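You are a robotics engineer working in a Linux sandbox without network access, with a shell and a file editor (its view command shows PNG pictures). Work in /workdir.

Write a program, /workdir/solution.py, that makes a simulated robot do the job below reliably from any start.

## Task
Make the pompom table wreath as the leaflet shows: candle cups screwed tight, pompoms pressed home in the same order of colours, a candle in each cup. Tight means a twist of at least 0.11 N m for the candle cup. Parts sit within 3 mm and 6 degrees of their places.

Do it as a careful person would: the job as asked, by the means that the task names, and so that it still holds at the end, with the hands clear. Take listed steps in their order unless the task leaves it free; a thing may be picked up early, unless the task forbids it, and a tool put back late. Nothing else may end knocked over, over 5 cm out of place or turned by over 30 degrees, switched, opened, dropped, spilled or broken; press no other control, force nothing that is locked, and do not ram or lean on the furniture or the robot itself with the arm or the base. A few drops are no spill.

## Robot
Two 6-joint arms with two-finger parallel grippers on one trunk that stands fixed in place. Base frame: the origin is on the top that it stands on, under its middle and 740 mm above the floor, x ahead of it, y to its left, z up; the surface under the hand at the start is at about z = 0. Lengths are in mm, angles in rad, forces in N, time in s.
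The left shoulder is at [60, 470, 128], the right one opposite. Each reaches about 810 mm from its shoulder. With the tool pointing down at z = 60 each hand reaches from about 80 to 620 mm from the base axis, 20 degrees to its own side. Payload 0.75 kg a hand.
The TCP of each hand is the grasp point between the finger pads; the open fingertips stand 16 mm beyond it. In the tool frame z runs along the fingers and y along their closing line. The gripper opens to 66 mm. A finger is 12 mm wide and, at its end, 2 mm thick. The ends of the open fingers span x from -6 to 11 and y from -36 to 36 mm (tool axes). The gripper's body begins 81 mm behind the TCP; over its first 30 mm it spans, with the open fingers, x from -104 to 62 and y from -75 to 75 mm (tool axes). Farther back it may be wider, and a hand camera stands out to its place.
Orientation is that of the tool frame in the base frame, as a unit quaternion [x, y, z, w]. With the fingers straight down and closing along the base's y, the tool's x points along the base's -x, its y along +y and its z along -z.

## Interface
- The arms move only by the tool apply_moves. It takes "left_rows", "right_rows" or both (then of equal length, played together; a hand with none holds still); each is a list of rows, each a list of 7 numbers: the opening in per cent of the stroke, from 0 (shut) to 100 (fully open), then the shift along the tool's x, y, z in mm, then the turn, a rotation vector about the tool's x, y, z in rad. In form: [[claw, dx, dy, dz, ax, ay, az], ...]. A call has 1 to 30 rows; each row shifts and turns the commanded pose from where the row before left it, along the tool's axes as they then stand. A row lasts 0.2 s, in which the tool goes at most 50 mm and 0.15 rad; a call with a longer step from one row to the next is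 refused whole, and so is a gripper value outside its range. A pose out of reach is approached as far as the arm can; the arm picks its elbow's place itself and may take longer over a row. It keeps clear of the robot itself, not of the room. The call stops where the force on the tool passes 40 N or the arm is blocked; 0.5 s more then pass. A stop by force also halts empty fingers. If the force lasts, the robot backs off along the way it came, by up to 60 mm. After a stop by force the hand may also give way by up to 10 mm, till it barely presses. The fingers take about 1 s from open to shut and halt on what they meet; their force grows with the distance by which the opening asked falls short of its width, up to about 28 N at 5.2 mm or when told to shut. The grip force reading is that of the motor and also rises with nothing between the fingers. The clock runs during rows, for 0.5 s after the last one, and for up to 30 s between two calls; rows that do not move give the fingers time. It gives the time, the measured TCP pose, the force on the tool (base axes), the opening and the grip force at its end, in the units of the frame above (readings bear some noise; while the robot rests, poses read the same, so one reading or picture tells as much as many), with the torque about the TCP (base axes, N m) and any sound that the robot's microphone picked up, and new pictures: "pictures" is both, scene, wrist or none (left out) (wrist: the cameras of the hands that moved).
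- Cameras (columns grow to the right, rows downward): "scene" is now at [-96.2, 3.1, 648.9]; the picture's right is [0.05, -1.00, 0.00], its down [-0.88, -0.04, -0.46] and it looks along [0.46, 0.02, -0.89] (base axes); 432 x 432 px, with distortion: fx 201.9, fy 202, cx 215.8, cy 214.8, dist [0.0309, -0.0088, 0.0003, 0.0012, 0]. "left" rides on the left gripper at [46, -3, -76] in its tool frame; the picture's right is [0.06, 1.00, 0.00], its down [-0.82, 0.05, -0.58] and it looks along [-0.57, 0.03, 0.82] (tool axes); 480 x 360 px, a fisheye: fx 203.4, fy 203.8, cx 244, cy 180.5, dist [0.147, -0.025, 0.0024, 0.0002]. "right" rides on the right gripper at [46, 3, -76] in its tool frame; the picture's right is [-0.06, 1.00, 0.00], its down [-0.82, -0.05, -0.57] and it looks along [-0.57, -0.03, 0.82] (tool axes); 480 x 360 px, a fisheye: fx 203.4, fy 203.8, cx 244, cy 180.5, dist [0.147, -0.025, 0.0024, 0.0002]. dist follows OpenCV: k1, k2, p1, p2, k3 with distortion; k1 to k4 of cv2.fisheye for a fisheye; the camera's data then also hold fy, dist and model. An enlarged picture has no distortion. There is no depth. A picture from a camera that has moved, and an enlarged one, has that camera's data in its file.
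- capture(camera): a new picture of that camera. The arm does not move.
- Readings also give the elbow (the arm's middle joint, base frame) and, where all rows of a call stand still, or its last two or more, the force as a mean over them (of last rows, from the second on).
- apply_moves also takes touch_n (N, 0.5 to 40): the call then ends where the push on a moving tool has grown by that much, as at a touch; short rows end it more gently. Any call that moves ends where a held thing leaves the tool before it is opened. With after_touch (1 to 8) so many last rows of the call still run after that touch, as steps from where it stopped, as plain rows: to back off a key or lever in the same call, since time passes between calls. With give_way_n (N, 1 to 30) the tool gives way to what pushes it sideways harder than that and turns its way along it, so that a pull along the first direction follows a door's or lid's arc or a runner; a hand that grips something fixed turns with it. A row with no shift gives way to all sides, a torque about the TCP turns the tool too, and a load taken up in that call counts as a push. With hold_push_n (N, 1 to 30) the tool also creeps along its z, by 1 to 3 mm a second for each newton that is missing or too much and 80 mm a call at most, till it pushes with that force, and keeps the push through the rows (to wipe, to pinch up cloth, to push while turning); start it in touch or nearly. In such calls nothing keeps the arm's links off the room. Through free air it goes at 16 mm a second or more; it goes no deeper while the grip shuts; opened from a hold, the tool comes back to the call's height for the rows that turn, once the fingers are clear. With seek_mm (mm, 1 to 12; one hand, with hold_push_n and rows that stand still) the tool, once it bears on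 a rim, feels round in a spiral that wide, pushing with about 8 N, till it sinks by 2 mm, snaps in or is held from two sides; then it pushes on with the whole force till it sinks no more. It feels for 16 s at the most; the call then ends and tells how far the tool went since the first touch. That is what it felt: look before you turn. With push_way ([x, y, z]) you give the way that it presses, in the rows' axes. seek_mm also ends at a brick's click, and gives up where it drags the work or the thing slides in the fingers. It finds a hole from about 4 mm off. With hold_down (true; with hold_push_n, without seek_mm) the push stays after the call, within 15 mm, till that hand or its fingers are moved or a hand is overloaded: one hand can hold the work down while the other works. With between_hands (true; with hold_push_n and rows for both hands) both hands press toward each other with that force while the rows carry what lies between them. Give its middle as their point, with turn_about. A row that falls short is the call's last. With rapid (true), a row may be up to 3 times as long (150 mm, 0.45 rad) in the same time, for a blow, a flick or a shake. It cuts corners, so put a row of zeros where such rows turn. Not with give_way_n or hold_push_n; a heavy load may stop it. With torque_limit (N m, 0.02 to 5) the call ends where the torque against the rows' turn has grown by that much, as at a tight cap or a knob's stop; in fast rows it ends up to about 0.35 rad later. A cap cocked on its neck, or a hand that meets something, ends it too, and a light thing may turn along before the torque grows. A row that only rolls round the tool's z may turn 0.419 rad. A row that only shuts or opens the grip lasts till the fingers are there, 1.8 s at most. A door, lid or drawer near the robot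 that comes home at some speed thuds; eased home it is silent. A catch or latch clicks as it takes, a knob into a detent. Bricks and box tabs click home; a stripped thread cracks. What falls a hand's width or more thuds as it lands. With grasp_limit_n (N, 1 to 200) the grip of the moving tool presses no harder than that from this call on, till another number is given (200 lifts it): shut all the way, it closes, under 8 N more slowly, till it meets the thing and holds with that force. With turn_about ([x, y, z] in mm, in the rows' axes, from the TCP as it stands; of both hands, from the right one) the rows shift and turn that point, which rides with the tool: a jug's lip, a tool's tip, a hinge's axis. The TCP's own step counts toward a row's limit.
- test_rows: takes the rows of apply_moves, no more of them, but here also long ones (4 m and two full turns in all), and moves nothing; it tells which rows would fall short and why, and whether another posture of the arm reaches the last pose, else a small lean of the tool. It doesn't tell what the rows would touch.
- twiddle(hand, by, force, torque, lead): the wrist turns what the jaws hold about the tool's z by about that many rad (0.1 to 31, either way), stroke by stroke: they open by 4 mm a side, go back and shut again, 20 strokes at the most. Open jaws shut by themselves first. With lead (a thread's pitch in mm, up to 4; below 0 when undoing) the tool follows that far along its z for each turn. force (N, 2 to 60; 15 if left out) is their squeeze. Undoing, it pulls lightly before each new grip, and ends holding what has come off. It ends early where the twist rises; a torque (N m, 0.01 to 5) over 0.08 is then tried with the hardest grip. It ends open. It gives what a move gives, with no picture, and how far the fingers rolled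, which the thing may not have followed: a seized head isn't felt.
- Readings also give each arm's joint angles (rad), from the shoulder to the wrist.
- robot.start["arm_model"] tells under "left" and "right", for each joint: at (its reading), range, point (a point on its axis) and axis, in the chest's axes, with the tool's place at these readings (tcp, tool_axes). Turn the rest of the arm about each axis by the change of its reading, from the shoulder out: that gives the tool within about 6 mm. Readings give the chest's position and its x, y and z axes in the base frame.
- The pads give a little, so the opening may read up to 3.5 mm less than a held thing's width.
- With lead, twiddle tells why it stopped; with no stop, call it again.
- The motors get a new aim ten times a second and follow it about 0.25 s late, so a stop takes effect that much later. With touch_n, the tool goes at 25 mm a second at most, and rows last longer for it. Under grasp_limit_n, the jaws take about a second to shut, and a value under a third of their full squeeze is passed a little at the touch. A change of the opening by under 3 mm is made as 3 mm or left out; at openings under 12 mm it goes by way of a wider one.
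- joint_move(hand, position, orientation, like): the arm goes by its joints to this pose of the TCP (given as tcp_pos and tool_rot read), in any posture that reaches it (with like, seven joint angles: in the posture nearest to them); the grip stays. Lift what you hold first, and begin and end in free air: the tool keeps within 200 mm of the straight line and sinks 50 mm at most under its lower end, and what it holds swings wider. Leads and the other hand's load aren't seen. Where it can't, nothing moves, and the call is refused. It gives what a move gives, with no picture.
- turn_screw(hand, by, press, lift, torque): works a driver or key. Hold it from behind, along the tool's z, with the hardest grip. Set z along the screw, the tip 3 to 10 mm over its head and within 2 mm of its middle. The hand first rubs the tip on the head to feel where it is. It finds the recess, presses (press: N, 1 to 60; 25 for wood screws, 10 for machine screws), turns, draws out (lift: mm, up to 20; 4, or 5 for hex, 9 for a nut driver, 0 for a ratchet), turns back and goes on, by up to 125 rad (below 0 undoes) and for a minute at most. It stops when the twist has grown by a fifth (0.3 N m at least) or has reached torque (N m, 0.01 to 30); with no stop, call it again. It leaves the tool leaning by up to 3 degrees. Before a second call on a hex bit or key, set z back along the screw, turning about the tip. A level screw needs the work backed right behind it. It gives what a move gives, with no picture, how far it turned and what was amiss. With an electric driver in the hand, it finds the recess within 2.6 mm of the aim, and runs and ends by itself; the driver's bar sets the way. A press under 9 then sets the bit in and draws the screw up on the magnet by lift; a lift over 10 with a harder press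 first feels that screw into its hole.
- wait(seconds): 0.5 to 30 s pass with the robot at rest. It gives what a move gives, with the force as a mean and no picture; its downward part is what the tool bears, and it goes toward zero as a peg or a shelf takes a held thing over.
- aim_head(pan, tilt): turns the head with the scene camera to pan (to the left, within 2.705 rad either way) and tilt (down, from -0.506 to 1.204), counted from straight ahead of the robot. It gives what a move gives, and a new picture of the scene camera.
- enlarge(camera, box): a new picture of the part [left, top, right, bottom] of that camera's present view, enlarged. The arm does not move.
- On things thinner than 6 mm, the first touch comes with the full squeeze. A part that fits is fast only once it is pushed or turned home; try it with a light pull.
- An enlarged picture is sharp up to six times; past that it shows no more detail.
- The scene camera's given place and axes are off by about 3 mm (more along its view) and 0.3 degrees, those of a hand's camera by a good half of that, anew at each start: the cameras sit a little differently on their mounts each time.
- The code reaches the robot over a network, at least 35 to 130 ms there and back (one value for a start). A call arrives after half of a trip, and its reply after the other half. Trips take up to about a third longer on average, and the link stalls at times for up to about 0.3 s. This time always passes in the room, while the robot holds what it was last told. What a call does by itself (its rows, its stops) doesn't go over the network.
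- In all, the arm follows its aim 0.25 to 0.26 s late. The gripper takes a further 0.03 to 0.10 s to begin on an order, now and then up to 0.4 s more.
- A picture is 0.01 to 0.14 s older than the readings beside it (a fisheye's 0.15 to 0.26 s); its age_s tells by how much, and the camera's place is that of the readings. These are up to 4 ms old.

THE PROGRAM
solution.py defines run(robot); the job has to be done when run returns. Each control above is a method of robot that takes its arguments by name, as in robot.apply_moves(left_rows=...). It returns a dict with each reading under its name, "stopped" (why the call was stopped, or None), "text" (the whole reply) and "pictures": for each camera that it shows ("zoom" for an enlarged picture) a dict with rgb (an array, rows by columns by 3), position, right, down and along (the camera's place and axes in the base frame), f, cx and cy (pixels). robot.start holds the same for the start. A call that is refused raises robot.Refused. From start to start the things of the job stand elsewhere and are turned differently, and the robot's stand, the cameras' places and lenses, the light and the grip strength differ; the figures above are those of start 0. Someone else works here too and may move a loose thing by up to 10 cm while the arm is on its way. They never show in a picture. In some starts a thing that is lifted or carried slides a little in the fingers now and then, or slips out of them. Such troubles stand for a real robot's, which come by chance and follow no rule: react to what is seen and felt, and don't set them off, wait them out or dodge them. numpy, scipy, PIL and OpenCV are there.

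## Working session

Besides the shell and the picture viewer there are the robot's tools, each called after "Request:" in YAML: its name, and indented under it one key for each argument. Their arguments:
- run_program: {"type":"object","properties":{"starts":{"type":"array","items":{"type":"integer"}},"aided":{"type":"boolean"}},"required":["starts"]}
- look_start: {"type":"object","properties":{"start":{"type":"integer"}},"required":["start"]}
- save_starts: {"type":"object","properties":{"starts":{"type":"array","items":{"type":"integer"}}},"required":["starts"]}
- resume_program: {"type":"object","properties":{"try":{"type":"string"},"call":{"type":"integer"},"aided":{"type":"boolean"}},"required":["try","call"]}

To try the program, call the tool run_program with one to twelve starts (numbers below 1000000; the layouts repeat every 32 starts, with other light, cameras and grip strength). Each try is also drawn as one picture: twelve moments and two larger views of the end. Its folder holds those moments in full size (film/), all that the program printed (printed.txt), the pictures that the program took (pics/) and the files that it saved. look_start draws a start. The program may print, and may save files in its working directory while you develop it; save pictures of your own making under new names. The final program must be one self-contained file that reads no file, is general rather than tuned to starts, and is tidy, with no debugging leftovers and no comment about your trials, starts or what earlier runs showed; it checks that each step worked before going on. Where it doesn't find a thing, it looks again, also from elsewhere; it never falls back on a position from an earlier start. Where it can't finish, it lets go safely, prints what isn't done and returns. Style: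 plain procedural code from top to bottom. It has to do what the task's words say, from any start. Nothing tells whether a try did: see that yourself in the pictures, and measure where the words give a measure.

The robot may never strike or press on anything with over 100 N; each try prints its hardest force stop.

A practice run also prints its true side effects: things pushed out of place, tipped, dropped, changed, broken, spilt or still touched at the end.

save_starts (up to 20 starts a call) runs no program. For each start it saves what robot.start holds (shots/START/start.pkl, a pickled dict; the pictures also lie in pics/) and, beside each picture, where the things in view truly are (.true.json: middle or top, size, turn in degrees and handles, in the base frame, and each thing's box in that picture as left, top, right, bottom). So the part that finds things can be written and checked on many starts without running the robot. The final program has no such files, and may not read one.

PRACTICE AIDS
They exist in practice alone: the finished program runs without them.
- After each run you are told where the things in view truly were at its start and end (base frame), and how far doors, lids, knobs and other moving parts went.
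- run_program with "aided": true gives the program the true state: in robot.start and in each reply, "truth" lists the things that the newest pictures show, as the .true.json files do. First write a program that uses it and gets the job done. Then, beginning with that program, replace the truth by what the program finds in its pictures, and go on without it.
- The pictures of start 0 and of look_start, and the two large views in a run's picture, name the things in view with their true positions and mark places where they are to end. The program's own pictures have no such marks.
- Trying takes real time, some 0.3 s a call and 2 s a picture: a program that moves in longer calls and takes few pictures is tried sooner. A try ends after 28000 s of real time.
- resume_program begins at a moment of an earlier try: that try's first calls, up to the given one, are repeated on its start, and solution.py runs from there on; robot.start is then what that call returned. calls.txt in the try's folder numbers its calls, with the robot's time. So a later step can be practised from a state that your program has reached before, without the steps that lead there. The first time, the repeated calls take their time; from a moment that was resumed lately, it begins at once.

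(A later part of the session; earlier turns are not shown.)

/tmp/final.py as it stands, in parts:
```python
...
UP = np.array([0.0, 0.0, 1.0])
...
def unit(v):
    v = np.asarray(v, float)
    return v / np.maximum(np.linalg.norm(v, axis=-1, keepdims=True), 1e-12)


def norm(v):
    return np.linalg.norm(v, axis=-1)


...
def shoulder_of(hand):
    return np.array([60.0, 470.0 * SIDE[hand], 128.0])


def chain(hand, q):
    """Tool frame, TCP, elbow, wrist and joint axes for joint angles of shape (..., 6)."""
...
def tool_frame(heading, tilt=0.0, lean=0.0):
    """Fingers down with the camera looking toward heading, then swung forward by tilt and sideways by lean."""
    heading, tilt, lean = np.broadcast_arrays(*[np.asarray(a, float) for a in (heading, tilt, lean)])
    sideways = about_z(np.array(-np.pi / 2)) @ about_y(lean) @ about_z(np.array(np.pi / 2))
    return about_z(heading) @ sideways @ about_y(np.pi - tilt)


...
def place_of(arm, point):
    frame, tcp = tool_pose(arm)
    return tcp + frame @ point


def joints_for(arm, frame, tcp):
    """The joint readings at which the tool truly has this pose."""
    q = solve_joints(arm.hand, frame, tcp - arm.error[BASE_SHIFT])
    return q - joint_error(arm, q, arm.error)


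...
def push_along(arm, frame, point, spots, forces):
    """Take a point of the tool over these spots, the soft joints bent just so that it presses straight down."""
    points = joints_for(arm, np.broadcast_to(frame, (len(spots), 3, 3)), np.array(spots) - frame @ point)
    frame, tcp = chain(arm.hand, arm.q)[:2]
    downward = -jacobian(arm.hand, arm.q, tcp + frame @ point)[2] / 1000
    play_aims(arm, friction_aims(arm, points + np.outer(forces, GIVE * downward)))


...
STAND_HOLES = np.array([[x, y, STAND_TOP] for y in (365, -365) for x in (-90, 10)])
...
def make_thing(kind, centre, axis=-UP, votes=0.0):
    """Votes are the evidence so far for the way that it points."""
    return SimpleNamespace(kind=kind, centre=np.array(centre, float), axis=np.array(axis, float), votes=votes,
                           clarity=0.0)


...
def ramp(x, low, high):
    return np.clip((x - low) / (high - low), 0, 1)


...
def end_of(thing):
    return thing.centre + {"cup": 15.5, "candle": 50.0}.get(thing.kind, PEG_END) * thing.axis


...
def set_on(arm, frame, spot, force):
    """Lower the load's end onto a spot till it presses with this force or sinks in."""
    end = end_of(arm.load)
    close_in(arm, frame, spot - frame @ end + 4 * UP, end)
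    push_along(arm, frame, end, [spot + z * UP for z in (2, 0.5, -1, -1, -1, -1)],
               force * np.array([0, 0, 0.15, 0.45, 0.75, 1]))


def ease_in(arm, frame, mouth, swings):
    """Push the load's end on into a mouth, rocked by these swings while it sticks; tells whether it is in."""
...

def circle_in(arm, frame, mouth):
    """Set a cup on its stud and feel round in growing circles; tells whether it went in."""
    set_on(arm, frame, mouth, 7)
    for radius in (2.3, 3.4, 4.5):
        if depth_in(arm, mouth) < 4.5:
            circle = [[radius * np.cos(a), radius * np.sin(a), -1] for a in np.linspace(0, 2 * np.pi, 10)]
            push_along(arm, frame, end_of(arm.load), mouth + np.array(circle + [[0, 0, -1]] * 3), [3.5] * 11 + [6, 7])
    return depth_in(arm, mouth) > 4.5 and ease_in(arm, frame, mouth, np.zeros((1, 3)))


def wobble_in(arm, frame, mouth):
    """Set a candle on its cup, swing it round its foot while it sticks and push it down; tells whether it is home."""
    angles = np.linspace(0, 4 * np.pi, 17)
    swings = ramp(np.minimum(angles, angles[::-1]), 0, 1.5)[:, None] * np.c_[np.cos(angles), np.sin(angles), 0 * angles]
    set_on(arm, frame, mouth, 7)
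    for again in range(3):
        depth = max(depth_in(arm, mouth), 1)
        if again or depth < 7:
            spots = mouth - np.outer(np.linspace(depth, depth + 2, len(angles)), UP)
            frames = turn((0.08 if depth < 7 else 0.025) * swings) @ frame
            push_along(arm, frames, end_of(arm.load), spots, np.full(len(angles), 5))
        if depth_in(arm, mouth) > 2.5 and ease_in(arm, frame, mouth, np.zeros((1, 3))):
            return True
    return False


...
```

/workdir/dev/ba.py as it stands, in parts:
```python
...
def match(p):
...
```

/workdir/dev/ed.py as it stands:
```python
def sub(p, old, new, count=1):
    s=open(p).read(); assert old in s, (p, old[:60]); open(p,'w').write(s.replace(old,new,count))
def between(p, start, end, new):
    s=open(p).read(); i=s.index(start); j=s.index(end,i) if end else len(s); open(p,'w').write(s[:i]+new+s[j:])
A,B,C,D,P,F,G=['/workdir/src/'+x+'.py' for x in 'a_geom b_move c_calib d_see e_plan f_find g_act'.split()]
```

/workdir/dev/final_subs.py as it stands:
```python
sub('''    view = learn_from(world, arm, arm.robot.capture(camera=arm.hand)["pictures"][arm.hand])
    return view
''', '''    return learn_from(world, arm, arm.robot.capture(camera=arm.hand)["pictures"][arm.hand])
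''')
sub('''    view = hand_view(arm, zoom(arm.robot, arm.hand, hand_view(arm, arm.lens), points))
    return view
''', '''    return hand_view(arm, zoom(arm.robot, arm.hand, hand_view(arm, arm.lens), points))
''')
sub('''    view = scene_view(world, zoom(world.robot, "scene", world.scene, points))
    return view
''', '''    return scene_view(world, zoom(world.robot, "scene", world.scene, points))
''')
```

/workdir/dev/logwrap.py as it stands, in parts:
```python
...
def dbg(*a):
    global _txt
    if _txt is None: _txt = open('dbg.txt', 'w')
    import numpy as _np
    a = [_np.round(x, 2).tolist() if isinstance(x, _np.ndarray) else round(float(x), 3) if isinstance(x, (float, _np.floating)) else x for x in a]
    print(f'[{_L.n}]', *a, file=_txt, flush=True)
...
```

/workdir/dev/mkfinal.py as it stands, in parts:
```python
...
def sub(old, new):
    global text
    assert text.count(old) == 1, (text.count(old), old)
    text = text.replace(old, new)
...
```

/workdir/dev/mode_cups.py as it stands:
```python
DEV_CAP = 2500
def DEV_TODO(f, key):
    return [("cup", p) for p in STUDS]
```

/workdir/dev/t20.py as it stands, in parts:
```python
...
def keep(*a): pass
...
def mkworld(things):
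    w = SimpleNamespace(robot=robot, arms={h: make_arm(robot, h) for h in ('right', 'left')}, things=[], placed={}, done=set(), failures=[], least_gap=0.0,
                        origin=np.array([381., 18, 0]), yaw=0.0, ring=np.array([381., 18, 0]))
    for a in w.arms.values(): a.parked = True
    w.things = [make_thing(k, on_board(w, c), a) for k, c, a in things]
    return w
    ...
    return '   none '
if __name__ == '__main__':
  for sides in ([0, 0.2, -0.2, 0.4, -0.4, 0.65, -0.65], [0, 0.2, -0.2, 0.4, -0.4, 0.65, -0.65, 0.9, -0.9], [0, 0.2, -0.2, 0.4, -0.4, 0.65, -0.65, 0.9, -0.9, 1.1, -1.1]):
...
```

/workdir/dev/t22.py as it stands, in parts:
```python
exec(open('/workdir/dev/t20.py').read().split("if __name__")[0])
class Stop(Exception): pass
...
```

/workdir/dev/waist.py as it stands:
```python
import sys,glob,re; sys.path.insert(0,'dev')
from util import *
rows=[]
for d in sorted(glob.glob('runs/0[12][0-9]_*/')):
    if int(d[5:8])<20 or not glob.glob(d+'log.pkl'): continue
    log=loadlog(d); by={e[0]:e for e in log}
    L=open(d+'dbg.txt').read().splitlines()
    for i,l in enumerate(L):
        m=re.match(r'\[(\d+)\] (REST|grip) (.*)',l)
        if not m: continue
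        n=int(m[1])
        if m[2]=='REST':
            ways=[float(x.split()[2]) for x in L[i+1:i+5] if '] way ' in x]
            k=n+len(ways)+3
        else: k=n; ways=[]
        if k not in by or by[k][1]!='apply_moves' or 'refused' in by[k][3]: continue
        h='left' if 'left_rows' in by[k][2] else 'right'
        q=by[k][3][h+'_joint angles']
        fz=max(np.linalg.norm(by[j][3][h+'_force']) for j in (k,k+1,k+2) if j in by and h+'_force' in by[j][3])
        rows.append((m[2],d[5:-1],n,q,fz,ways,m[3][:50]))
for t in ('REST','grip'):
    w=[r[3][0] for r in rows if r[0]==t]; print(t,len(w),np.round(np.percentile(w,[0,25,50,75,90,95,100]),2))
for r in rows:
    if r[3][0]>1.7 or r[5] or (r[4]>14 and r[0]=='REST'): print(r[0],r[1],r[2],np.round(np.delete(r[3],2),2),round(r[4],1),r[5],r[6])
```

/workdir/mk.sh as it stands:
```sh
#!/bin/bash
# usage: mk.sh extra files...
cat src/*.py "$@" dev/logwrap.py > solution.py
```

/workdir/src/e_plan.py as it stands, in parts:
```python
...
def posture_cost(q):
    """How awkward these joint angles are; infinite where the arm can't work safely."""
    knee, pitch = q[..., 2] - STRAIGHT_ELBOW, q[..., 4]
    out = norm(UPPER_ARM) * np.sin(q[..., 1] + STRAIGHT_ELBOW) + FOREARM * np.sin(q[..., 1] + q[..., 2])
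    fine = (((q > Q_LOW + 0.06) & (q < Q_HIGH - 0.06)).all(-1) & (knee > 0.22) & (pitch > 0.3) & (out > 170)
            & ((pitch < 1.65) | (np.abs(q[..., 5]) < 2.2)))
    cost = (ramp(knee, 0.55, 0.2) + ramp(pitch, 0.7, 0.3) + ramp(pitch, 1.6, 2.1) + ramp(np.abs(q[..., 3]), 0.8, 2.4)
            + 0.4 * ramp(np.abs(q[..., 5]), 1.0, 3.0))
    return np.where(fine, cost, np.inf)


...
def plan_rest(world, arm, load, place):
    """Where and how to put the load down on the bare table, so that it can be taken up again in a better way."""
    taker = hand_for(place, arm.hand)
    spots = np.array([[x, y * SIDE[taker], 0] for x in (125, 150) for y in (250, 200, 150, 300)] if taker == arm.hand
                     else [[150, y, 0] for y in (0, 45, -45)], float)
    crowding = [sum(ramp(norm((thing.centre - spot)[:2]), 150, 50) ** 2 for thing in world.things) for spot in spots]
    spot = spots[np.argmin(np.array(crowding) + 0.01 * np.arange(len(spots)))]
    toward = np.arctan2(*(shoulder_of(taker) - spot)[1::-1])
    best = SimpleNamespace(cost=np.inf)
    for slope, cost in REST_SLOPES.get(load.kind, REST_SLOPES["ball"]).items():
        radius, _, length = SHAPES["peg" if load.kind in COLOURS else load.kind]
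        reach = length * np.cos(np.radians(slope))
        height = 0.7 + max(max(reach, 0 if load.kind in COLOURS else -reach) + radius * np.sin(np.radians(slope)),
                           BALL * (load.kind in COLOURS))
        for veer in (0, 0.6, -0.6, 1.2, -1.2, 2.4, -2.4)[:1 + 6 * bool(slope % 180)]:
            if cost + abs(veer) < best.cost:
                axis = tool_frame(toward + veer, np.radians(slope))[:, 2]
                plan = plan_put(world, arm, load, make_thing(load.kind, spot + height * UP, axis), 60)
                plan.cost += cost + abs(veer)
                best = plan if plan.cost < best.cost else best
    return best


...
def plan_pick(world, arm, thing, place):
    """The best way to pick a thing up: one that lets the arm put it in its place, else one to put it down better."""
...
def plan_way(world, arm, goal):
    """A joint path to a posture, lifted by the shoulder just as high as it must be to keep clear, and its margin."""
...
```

View /workdir/v/m.png

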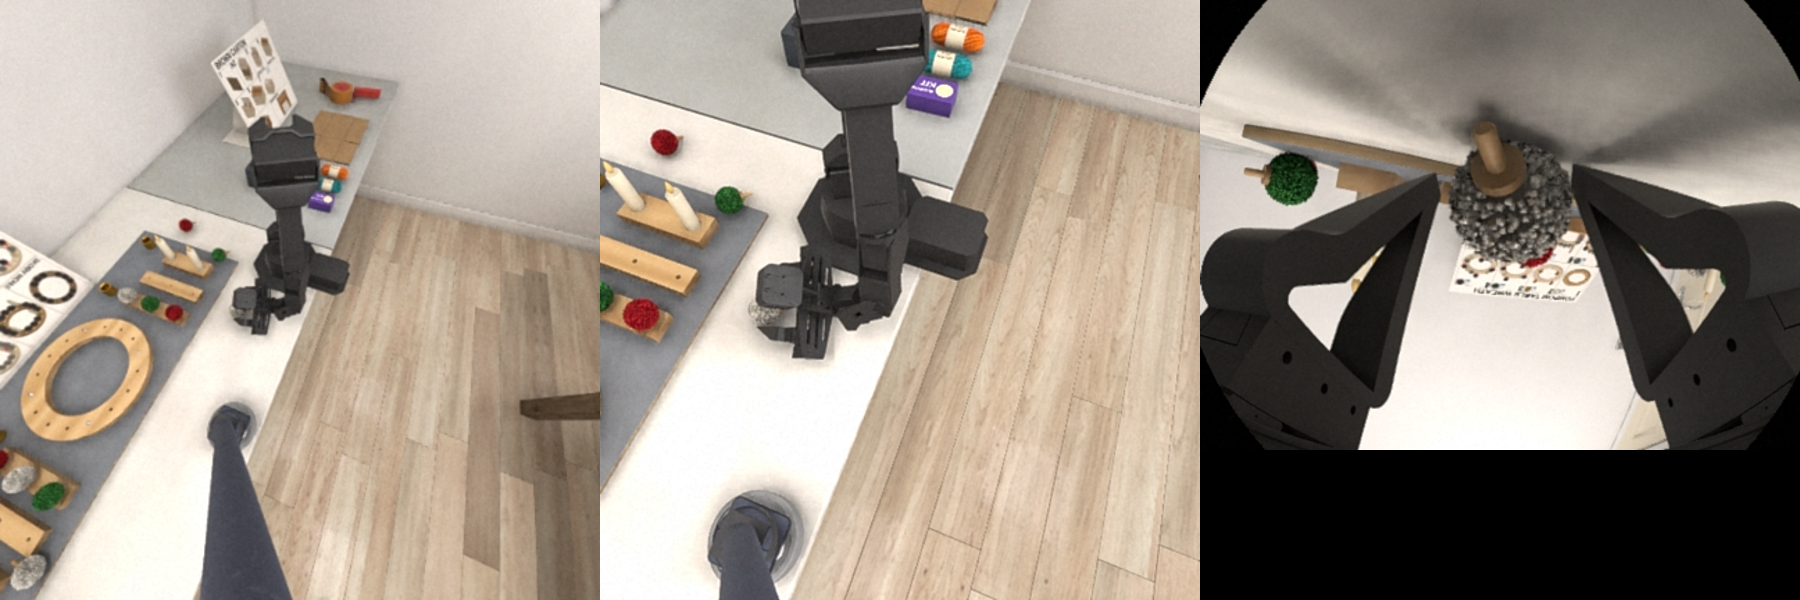

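```bash
cd /workdir && nproc && cat > dev/t23.py <<'EOF'
exec(open('/workdir/dev/t20.py').read().split("if __name__")[0])
import multiprocessing as mp, re
SRC = open('/workdir/src/e_plan.py').read()
def variant(name):
    s = SRC
    if 'W' in name: s = s.replace("+ 0.4 * ramp(np.abs(q[..., 5]), 1.0, 3.0))", "+ 0.4 * ramp(np.abs(q[..., 5]), 1.0, 3.0) + 2 * ramp(q[..., 0], 1.5, 2.0) + 2 * ramp(out, 250, 170))")
    if '2' in name: s = s.replace("(250, 200, 150, 300)", "(200, 150, 250, 300)")
    if '1' in name: s = s.replace("(250, 200, 150, 300)", "(150, 200, 250, 300)")
    if '7' in name: s = s.replace("(250, 200, 150, 300)", "(175, 200, 250, 300)")
    exec(s, globals())
def job(a):
    name, kind, slant, side = a
    variant(name)
    w = mkworld([('candle', h * [1, 1, 0] + 59 * UP, -UP) for h in STAND_HOLES]); w.least_gap = -2.5
    arm = w.arms['left']; arm.parked = False
    arm.q = joints_for(arm, tool_frame(0.5 * slant / 90, 0.2), np.array([450., 330, 110])); arm.width = 41; arm.claw = 0
    axis = unit([np.sin(np.radians(slant)), np.tan(side), np.cos(np.radians(slant))])
    arm.load = make_thing(kind, np.array([2.5, 0, 3.]), axis)
    p = plan_rest(w, arm, arm.load, 4)
    if not np.isfinite(p.cost): return name, np.inf, 0, 0, 0, 0, np.inf, 0
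    q = joints_for(arm, p.frame, p.tcp)
    m = plan_way(w, arm, joints_for(arm, p.frame, p.tcp + 60 * UP))[1]
    out = norm((chain('left', q)[3] - shoulder_of('left'))[:2])
    arm.load = None; arm.q = joints_for(arm, p.frame, p.tcp + 60 * UP); w.things.append(p.goal); w.least_gap = 0
    p2 = plan_pick(w, arm, p.goal, 4)
    return name, p.cost, q[0], out, m, abs(p.frame[2, 1]), p2.cost, p2.cost < 6
if __name__ == '__main__':
    names = sys.argv[1:]
    jobs = [(n, 'red', s, d) for n in names for s in (-150, -100, -60, -20, 8, 72, 88, 104, 120, 150, 176) for d in (0, 0.2, -0.4, 0.65)]
    with mp.Pool(4) as pool: R = pool.map(job, jobs)
    for n in names:
        r = np.array([x[1:] for x in R if x[0] == n], float); ok = np.isfinite(r[:, 0]); k = r[ok]
        print(n, 'feasible', ok.sum(), len(r), 'cost med', np.median(k[:, 0]).round(2), 'waist>1.65', (k[:, 1] > 1.65).sum(), 'out<220', (k[:, 2] < 220).sum(), 'way<-8', (k[:, 3] < -8).sum(), 'way<-15', (k[:, 3] < -15).sum(),
              'lean>.3', (k[:, 4] > .3).sum(), 'direct next', int(k[:, 6].sum()), 'next cost', np.median(k[:, 5]).round(2))
EOF
export OMP_NUM_THREADS=1 OPENBLAS_NUM_THREADS=1; time python dev/t23.py A W 2 W2 W7 W1
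```

```text
2
A feasible 44 44 cost med 1.7 waist>1.65 19 out<220 20 way<-8 3 way<-15 0 lean>.3 1 direct next 36 next cost 1.32
W feasible 44 44 cost med 2.4 waist>1.65 6 out<220 1 way<-8 0 way<-15 0 lean>.3 1 direct next 34 next cost 1.98
2 feasible 44 44 cost med 1.7 waist>1.65 18 out<220 18 way<-8 0 way<-15 0 lean>.3 1 direct next 36 next cost 1.35
W2 feasible 44 44 cost med 2.19 waist>1.65 3 out<220 1 way<-8 0 way<-15 0 lean>.3 1 direct next 36 next cost 1.73
W7 feasible 44 44 cost med 2.16 waist>1.65 2 out<220 1 way<-8 0 way<-15 0 lean>.3 2 direct next 36 next cost 1.51
W1 feasible 44 44 cost med 2.13 waist>1.65 2 out<220 0 way<-8 0 way<-15 0 lean>.3 2 direct next 36 next cost 2.44
real	1m57.263s
user	3m21.225s
sys	0m0.475s
```

```bash
cd /workdir && cp -r src src_old8 && cat > /tmp/e2.py <<'EOF'
exec(open('dev/ed.py').read())
sub(P, "            + 0.4 * ramp(np.abs(q[..., 5]), 1.0, 3.0))", "            + 0.4 * ramp(np.abs(q[..., 5]), 1.0, 3.0) + 2 * ramp(q[..., 0], 1.5, 2.0) + 2 * ramp(out, 250, 170))")
sub(P, "(250, 200, 150, 300)", "(200, 150, 250, 300)")
s = open(G).read()
a, b = s.index("def circle_in("), s.index("def wobble_in(")
new = '''def circle_in(arm, frame, mouth):
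    """Set a cup on its stud and feel round in growing circles till it yields to a push; tells whether it went in."""
    set_on(arm, frame, mouth, 7)
    for radius in (0, 2.3, 3.4, 4.5):
        if radius:
            circle = [[radius * np.cos(a), radius * np.sin(a), -1] for a in np.linspace(0, 2 * np.pi, 10)]
            push_along(arm, frame, end_of(arm.load), mouth + np.array(circle + [[0, 0, -1]] * 3), [3.5] * 11 + [6, 7])
            dbg("feel", place_of(arm, end_of(arm.load)) - mouth)
        if ease_in(arm, frame, mouth, np.zeros((1, 3))):
            return True
    return False


'''
open(G, 'w').write(s[:a] + new + s[b:])
EOF
python /tmp/e2.py && python dev/mkfinal.py /tmp/final.py && ./mk.sh dev/mode_cups.py
```

```text
attrs never read set()
2115 lines; longer than 120: 0 max 120
```

Request:
run_program:
  starts: [1027,1029,1031,35,67,1028]
  aided: true

```text
start 1027: the program ran to its end; ended at 445 s after 284 calls; force stops 0; side effects: none; picture: runs/031_start1027/film.png
truly, at the start (base frame, mm): battery candle middle [294.0, 335.0, 72.0], turned -90.0 degrees; battery candle middle [394.0, 335.0, 72.0], turned -90.0 degrees; battery candle middle [294.0, -395.0, 72.0], turned -90.0 degrees; battery candle middle [394.0, -395.0, 72.0], turned -90.0 degrees; candle cup middle [451.0, 328.0, 25.0], turned 106.0 degrees; candle cup middle [514.0, 147.0, 25.0], turned -124.0 degrees; candle cup middle [504.0, -235.0, 25.0], turned -90.0 degrees; candle cup middle [533.0, -330.0, 25.0], turned 142.0 degrees; wreath pompom middle [526.0, 288.0, 31.0], turned -137.0 degrees; wreath pompom middle [262.0, -445.0, 31.0], turned 1.0 degrees; wreath pompom middle [228.0, 153.0, 30.0], turned 19.0 degrees; wreath pompom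 middle [344.0, -235.0, 42.0], turned -90.0 degrees; wreath pompom middle [419.0, 175.0, 42.0], turned -90.0 degrees; wreath pompom middle [338.0, -348.0, 35.0], turned 166.0 degrees; wreath pompom middle [419.0, 250.0, 42.0], turned -90.0 degrees; wreath pompom middle [233.0, -238.0, 30.0], turned -35.0 degrees
truly, at the end (base frame, mm): battery candle middle [294.0, 335.0, 72.0], turned -90.0 degrees; battery candle middle [394.0, 335.0, 72.0], turned -90.0 degrees; battery candle middle [294.0, -395.0, 72.0], turned -90.0 degrees; battery candle middle [394.0, -395.0, 72.0], turned -90.0 degrees; candle cup middle [293.0, 58.0, 47.0], turned 70.0 degrees; candle cup middle [460.0, 63.0, 47.0], turned -114.0 degrees; candle cup middle [298.0, -109.0, 47.0], turned -60.0 degrees; candle cup middle [465.0, -104.0, 47.0], turned -173.0 degrees; wreath pompom middle [526.0, 287.0, 31.0], turned -137.0 degrees; wreath pompom middle [263.0, -445.0, 31.0], turned 1.0 degrees; wreath pompom middle [228.0, 153.0, 30.0], turned 19.0 degrees; wreath pompom middle [344.0, -235.0, 42.0], turned -90.0 degrees; wreath pompom middle [419.0, 175.0, 42.0], turned -90.0 degrees; wreath pompom middle [338.0, -348.0, 35.0], turned 165.0 degrees; wreath pompom middle [419.0, 250.0, 42.0], turned -90.0 degrees; wreath pompom middle [233.0, -238.0, 30.0], turned -34.0 degrees
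The wreath is done.
4

start 1029: the program ran to its end; ended at 448 s after 292 calls; force stops 0; side effects: none; picture: runs/031_start1029/film.png
truly, at the start (base frame, mm): battery candle middle [294.0, 385.0, 72.0], turned -90.0 degrees; battery candle middle [394.0, 385.0, 72.0], turned -90.0 degrees; battery candle middle [294.0, -345.0, 72.0], turned -90.0 degrees; battery candle middle [394.0, -345.0, 72.0], turned -90.0 degrees; candle cup middle [474.0, 438.0, 25.0], turned -1.0 degrees; candle cup middle [483.0, 204.0, 25.0], turned -102.0 degrees; candle cup middle [504.0, -185.0, 25.0], turned -90.0 degrees; candle cup middle [505.0, -370.0, 25.0], turned -23.0 degrees; wreath pompom middle [527.0, 281.0, 31.0], turned -173.0 degrees; wreath pompom middle [261.0, -413.0, 31.0], turned -45.0 degrees; wreath pompom middle [269.0, 225.0, 42.0], turned -90.0 degrees; wreath pompom middle [344.0, -185.0, 42.0], turned -90.0 degrees; wreath pompom middle [419.0, 225.0, 42.0], turned -90.0 degrees; wreath pompom middle [437.0, -488.0, 18.0], turned 147.0 degrees; wreath pompom middle [439.0, 354.0, 30.0], turned 169.0 degrees; wreath pompom middle [269.0, -185.0, 42.0], turned -90.0 degrees
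truly, at the end (base frame, mm): battery candle middle [294.0, 385.0, 72.0], turned -90.0 degrees; battery candle middle [394.0, 385.0, 72.0], turned -90.0 degrees; battery candle middle [294.0, -345.0, 72.0], turned -90.0 degrees; battery candle middle [394.0, -345.0, 72.0], turned -90.0 degrees; candle cup middle [465.0, 103.0, 47.0], turned -26.0 degrees; candle cup middle [298.0, 102.0, 47.0], turned -133.0 degrees; candle cup middle [299.0, -65.0, 47.0], turned -60.0 degrees; candle cup middle [466.0, -63.0, 47.0], turned 18.0 degrees; wreath pompom middle [527.0, 280.0, 31.0], turned -173.0 degrees; wreath pompom middle [260.0, -413.0, 31.0], turned -45.0 degrees; wreath pompom middle [269.0, 225.0, 42.0], turned -90.0 degrees; wreath pompom middle [344.0, -185.0, 42.0], turned -90.0 degrees; wreath pompom middle [419.0, 225.0, 42.0], turned -90.0 degrees; wreath pompom middle [437.0, -488.0, 18.0], turned 147.0 degrees; wreath pompom middle [439.0, 354.0, 30.0], turned 169.0 degrees; wreath pompom middle [269.0, -185.0, 42.0], turned -90.0 degrees
The wreath is done.
4

start 1031: the program ran to its end; ended at 471 s after 295 calls; force stops 0; side effects: none; picture: runs/031_start1031/film.png
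truly, at the start (base frame, mm): battery candle middle [294.0, 385.0, 72.0], turned -90.0 degrees; battery candle middle [394.0, 385.0, 72.0], turned -90.0 degrees; battery candle middle [294.0, -345.0, 72.0], turned -90.0 degrees; battery candle middle [394.0, -345.0, 72.0], turned -90.0 degrees; candle cup middle [476.0, 281.0, 25.0], turned 83.0 degrees; candle cup middle [504.0, 225.0, 25.0], turned -90.0 degrees; candle cup middle [497.0, -173.0, 25.0], turned 139.0 degrees; candle cup middle [553.0, -277.0, 25.0], turned 119.0 degrees; wreath pompom middle [500.0, 386.0, 30.0], turned 11.0 degrees; wreath pompom middle [269.0, -260.0, 42.0], turned -90.0 degrees; wreath pompom middle [174.0, 195.0, 18.0], turned -166.0 degrees; wreath pompom middle [344.0, -185.0, 42.0], turned -90.0 degrees; wreath pompom middle [419.0, 225.0, 42.0], turned -90.0 degrees; wreath pompom middle [480.0, -271.0, 30.0], turned 105.0 degrees; wreath pompom middle [409.0, 457.0, 30.0], turned -53.0 degrees; wreath pompom middle [222.0, -196.0, 30.0], turned 47.0 degrees
truly, at the end (base frame, mm): battery candle middle [294.0, 385.0, 72.0], turned -90.0 degrees; battery candle middle [394.0, 385.0, 72.0], turned -90.0 degrees; battery candle middle [294.0, -345.0, 72.0], turned -90.0 degrees; battery candle middle [394.0, -345.0, 72.0], turned -90.0 degrees; candle cup middle [467.0, 102.0, 47.0], turned 82.0 degrees; candle cup middle [300.0, 104.0, 47.0], turned -132.0 degrees; candle cup middle [298.0, -62.0, 47.0], turned 166.0 degrees; candle cup middle [465.0, -65.0, 47.0], turned 154.0 degrees; wreath pompom middle [512.0, 383.0, 31.0], turned -19.0 degrees; wreath pompom middle [269.0, -260.0, 42.0], turned -90.0 degrees; wreath pompom middle [174.0, 195.0, 18.0], turned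 -166.0 degrees; wreath pompom middle [344.0, -185.0, 42.0], turned -90.0 degrees; wreath pompom middle [419.0, 225.0, 42.0], turned -90.0 degrees; wreath pompom middle [483.0, -259.0, 31.0], turned 76.0 degrees; wreath pompom middle [122.0, 311.0, 18.0], turned 117.0 degrees; wreath pompom middle [226.0, -194.0, 30.0], turned 19.0 degrees
The wreath is done.
4

start 35: the program ran to its end; ended at 445 s after 286 calls; force stops 0; side effects: none; picture: runs/031_start35/film.png
truly, at the start (base frame, mm): battery candle middle [294.0, 335.0, 72.0], turned -90.0 degrees; battery candle middle [394.0, 335.0, 72.0], turned -90.0 degrees; battery candle middle [294.0, -395.0, 72.0], turned -90.0 degrees; battery candle middle [394.0, -395.0, 72.0], turned -90.0 degrees; candle cup middle [451.0, 328.0, 25.0], turned 106.0 degrees; candle cup middle [514.0, 147.0, 25.0], turned -124.0 degrees; candle cup middle [504.0, -235.0, 25.0], turned -90.0 degrees; candle cup middle [533.0, -330.0, 25.0], turned 142.0 degrees; wreath pompom middle [526.0, 288.0, 31.0], turned -137.0 degrees; wreath pompom middle [262.0, -445.0, 31.0], turned 1.0 degrees; wreath pompom middle [228.0, 153.0, 30.0], turned 19.0 degrees; wreath pompom middle [344.0, -235.0, 42.0], turned -90.0 degrees; wreath pompom middle [419.0, 175.0, 42.0], turned -90.0 degrees; wreath pompom middle [338.0, -348.0, 35.0], turned 166.0 degrees; wreath pompom middle [419.0, 250.0, 42.0], turned -90.0 degrees; wreath pompom middle [233.0, -238.0, 30.0], turned -35.0 degrees
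truly, at the end (base frame, mm): battery candle middle [294.0, 335.0, 72.0], turned -90.0 degrees; battery candle middle [394.0, 335.0, 72.0], turned -90.0 degrees; battery candle middle [294.0, -395.0, 72.0], turned -90.0 degrees; battery candle middle [394.0, -395.0, 72.0], turned -90.0 degrees; candle cup middle [290.0, 57.0, 47.0], turned 72.0 degrees; candle cup middle [457.0, 65.0, 47.0], turned -117.0 degrees; candle cup middle [465.0, -102.0, 47.0], turned -77.0 degrees; candle cup middle [298.0, -110.0, 47.0], turned -178.0 degrees; wreath pompom middle [526.0, 287.0, 31.0], turned -137.0 degrees; wreath pompom middle [263.0, -445.0, 31.0], turned 1.0 degrees; wreath pompom middle [228.0, 153.0, 30.0], turned 19.0 degrees; wreath pompom middle [344.0, -235.0, 42.0], turned -90.0 degrees; wreath pompom middle [419.0, 175.0, 42.0], turned -90.0 degrees; wreath pompom middle [338.0, -348.0, 35.0], turned 165.0 degrees; wreath pompom middle [419.0, 250.0, 42.0], turned -90.0 degrees; wreath pompom middle [233.0, -238.0, 30.0], turned -34.0 degrees
The wreath is done.
4

start 67: the program ran to its end; ended at 418 s after 277 calls; force stops 0; side effects: none; picture: runs/031_start67/film.png
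truly, at the start (base frame, mm): battery candle middle [294.0, 335.0, 72.0], turned -90.0 degrees; battery candle middle [394.0, 335.0, 72.0], turned -90.0 degrees; battery candle middle [294.0, -395.0, 72.0], turned -90.0 degrees; battery candle middle [394.0, -395.0, 72.0], turned -90.0 degrees; candle cup middle [451.0, 328.0, 25.0], turned 106.0 degrees; candle cup middle [514.0, 147.0, 25.0], turned -124.0 degrees; candle cup middle [504.0, -235.0, 25.0], turned -90.0 degrees; candle cup middle [533.0, -330.0, 25.0], turned 142.0 degrees; wreath pompom middle [526.0, 287.0, 31.0], turned -137.0 degrees; wreath pompom middle [262.0, -445.0, 31.0], turned 0.0 degrees; wreath pompom middle [228.0, 153.0, 30.0], turned 19.0 degrees; wreath pompom middle [344.0, -235.0, 42.0], turned -90.0 degrees; wreath pompom middle [419.0, 175.0, 42.0], turned -90.0 degrees; wreath pompom middle [338.0, -348.0, 35.0], turned 166.0 degrees; wreath pompom middle [419.0, 250.0, 42.0], turned -90.0 degrees; wreath pompom middle [233.0, -238.0, 30.0], turned -35.0 degrees
truly, at the end (base frame, mm): battery candle middle [294.0, 335.0, 72.0], turned -90.0 degrees; battery candle middle [394.0, 335.0, 72.0], turned -90.0 degrees; battery candle middle [294.0, -395.0, 72.0], turned -90.0 degrees; battery candle middle [394.0, -395.0, 72.0], turned -90.0 degrees; candle cup middle [289.0, 59.0, 47.0], turned 69.0 degrees; candle cup middle [456.0, 66.0, 47.0], turned -111.0 degrees; candle cup middle [462.0, -101.0, 47.0], turned -40.0 degrees; candle cup middle [296.0, -107.0, 47.0], turned 180.0 degrees; wreath pompom middle [526.0, 287.0, 31.0], turned -137.0 degrees; wreath pompom middle [263.0, -445.0, 31.0], turned 1.0 degrees; wreath pompom middle [228.0, 153.0, 30.0], turned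 19.0 degrees; wreath pompom middle [344.0, -235.0, 42.0], turned -90.0 degrees; wreath pompom middle [419.0, 175.0, 42.0], turned -90.0 degrees; wreath pompom middle [338.0, -348.0, 35.0], turned 165.0 degrees; wreath pompom middle [419.0, 250.0, 42.0], turned -90.0 degrees; wreath pompom middle [233.0, -238.0, 30.0], turned -34.0 degrees
The wreath is done.
4

start 1028: the program ran to its end; ended at 431 s after 280 calls; force stops 0; side effects: none; picture: runs/031_start1028/film.png
truly, at the start (base frame, mm): battery candle middle [294.0, 385.0, 72.0], turned -90.0 degrees; battery candle middle [394.0, 385.0, 72.0], turned -90.0 degrees; battery candle middle [294.0, -345.0, 72.0], turned -90.0 degrees; battery candle middle [394.0, -345.0, 72.0], turned -90.0 degrees; candle cup middle [527.0, 332.0, 25.0], turned 66.0 degrees; candle cup middle [509.0, 234.0, 25.0], turned -47.0 degrees; candle cup middle [485.0, -194.0, 25.0], turned -58.0 degrees; candle cup middle [561.0, -343.0, 25.0], turned -121.0 degrees; wreath pompom middle [479.0, 407.0, 30.0], turned 84.0 degrees; wreath pompom middle [269.0, -260.0, 42.0], turned -90.0 degrees; wreath pompom middle [269.0, 225.0, 42.0], turned -90.0 degrees; wreath pompom middle [344.0, -185.0, 42.0], turned -90.0 degrees; wreath pompom middle [419.0, 225.0, 42.0], turned -90.0 degrees; wreath pompom middle [280.0, -402.0, 30.0], turned -148.0 degrees; wreath pompom middle [363.0, 522.0, 18.0], turned 171.0 degrees; wreath pompom middle [206.0, -143.0, 30.0], turned 126.0 degrees
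truly, at the end (base frame, mm): battery candle middle [294.0, 385.0, 72.0], turned -90.0 degrees; battery candle middle [394.0, 385.0, 72.0], turned -90.0 degrees; battery candle middle [294.0, -345.0, 72.0], turned -90.0 degrees; battery candle middle [394.0, -345.0, 72.0], turned -90.0 degrees; candle cup middle [300.0, 104.0, 47.0], turned 179.0 degrees; candle cup middle [467.0, 103.0, 47.0], turned -44.0 degrees; candle cup middle [300.0, -63.0, 47.0], turned -27.0 degrees; candle cup middle [466.0, -64.0, 47.0], turned -92.0 degrees; wreath pompom middle [486.0, 417.0, 31.0], turned 56.0 degrees; wreath pompom middle [269.0, -260.0, 42.0], turned -90.0 degrees; wreath pompom middle [269.0, 225.0, 42.0], turned -90.0 degrees; wreath pompom middle [344.0, -185.0, 42.0], turned -90.0 degrees; wreath pompom middle [419.0, 225.0, 42.0], turned -90.0 degrees; wreath pompom middle [268.0, -403.0, 31.0], turned -178.0 degrees; wreath pompom middle [363.0, 522.0, 18.0], turned 171.0 degrees; wreath pompom middle [204.0, -126.0, 30.0], turned 97.0 degrees
The wreath is done.
4
```

```bash
cd /workdir; for d in runs/031_*; do echo $d; python - $d <<'EOF'
import sys,re
out=[]
for l in open(sys.argv[1]+'/dbg.txt'):
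    m=re.match(r'\[\d+\] (feel|in) \[([^\]]*)\]',l)
    if 'DELIVER' in l: out.append('\n   '+' '.join(l.split()[2:5]))
    elif m: out.append(f"{m[1][0]}{-float(m[2].split(',')[2]):.1f}")
    elif 'FASTENED' in l: out.append('OK' if 'True' in l else 'FAIL')
    elif 'TROUBLE' in l or '] way' in l or 'REST' in l: out.append('\n   '+l.strip()[:70])
print(*out)
EOF
done; python dev/waist.py | grep 031_ | cut -c1-150
```

```text
runs/031_start1027

   left cup 2 f7.0 OK 
   [121] REST 0.539 cup(-251.8,276.8,15.7 c0.0) 
   left cup 6 f3.0 i7.0 OK 
   right cup 10 f2.6 i7.7 OK 
   right cup 14 f5.1 i7.5 OK
runs/031_start1028

   left cup 2 f6.4 OK 
   left cup 6 f2.6 i7.5 OK 
   right cup 10 f2.4 i7.0 OK 
   right cup 14 f4.3 i7.5 OK
runs/031_start1029

   [67] REST 1.656 sil(-260.2,-225.2,22.0 T68/-69 c0.0) 
   left cup 2 f1.1 i6.8 OK 
   left cup 6 f3.1 i7.6 OK 
   right cup 10 f2.4 i6.8 OK 
   right cup 14 f2.7 i2.8 f3.7 i8.3 OK
runs/031_start1031

   [64] REST 1.746 red(-257.2,281.4,22.0 T68/111 c0.0) 
   left cup 2 f3.1 i7.7 OK 
   left cup 6 f0.7 i0.6 f0.6 i0.5 f2.1 i6.5 OK 
   right cup 10 f2.7 i7.4 OK 
   right cup 14 f1.6 i1.7 f1.7 i2.0 f1.6 i1.8 f7.5 OK
runs/031_start35

   left cup 2 f1.1 i4.8 i7.0 OK 
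   [124] REST 0.544 cup(-256.7,276.0,15.7 c0.0) 
   left cup 6 f3.2 i7.4 OK 
   right cup 10 f3.1 i8.2 OK 
   right cup 14 f2.9 i7.5 OK
runs/031_start67

   left cup 2 f6.9 OK 
   [120] REST 0.548 cup(-260.1,277.4,15.7 c0.0) 
   left cup 6 f3.1 i7.5 OK 
   right cup 10 f3.2 i7.5 OK 
   right cup 14 f7.0 OK
```

```bash
cd /workdir && python dev/mkfinal.py && cp solution.py final_v4.py && grep -c "dbg\|keep(\|dev_\|truth\|open(" solution.py
```

```text
attrs never read set()
2115 lines; longer than 120: 0 max 120
0
```

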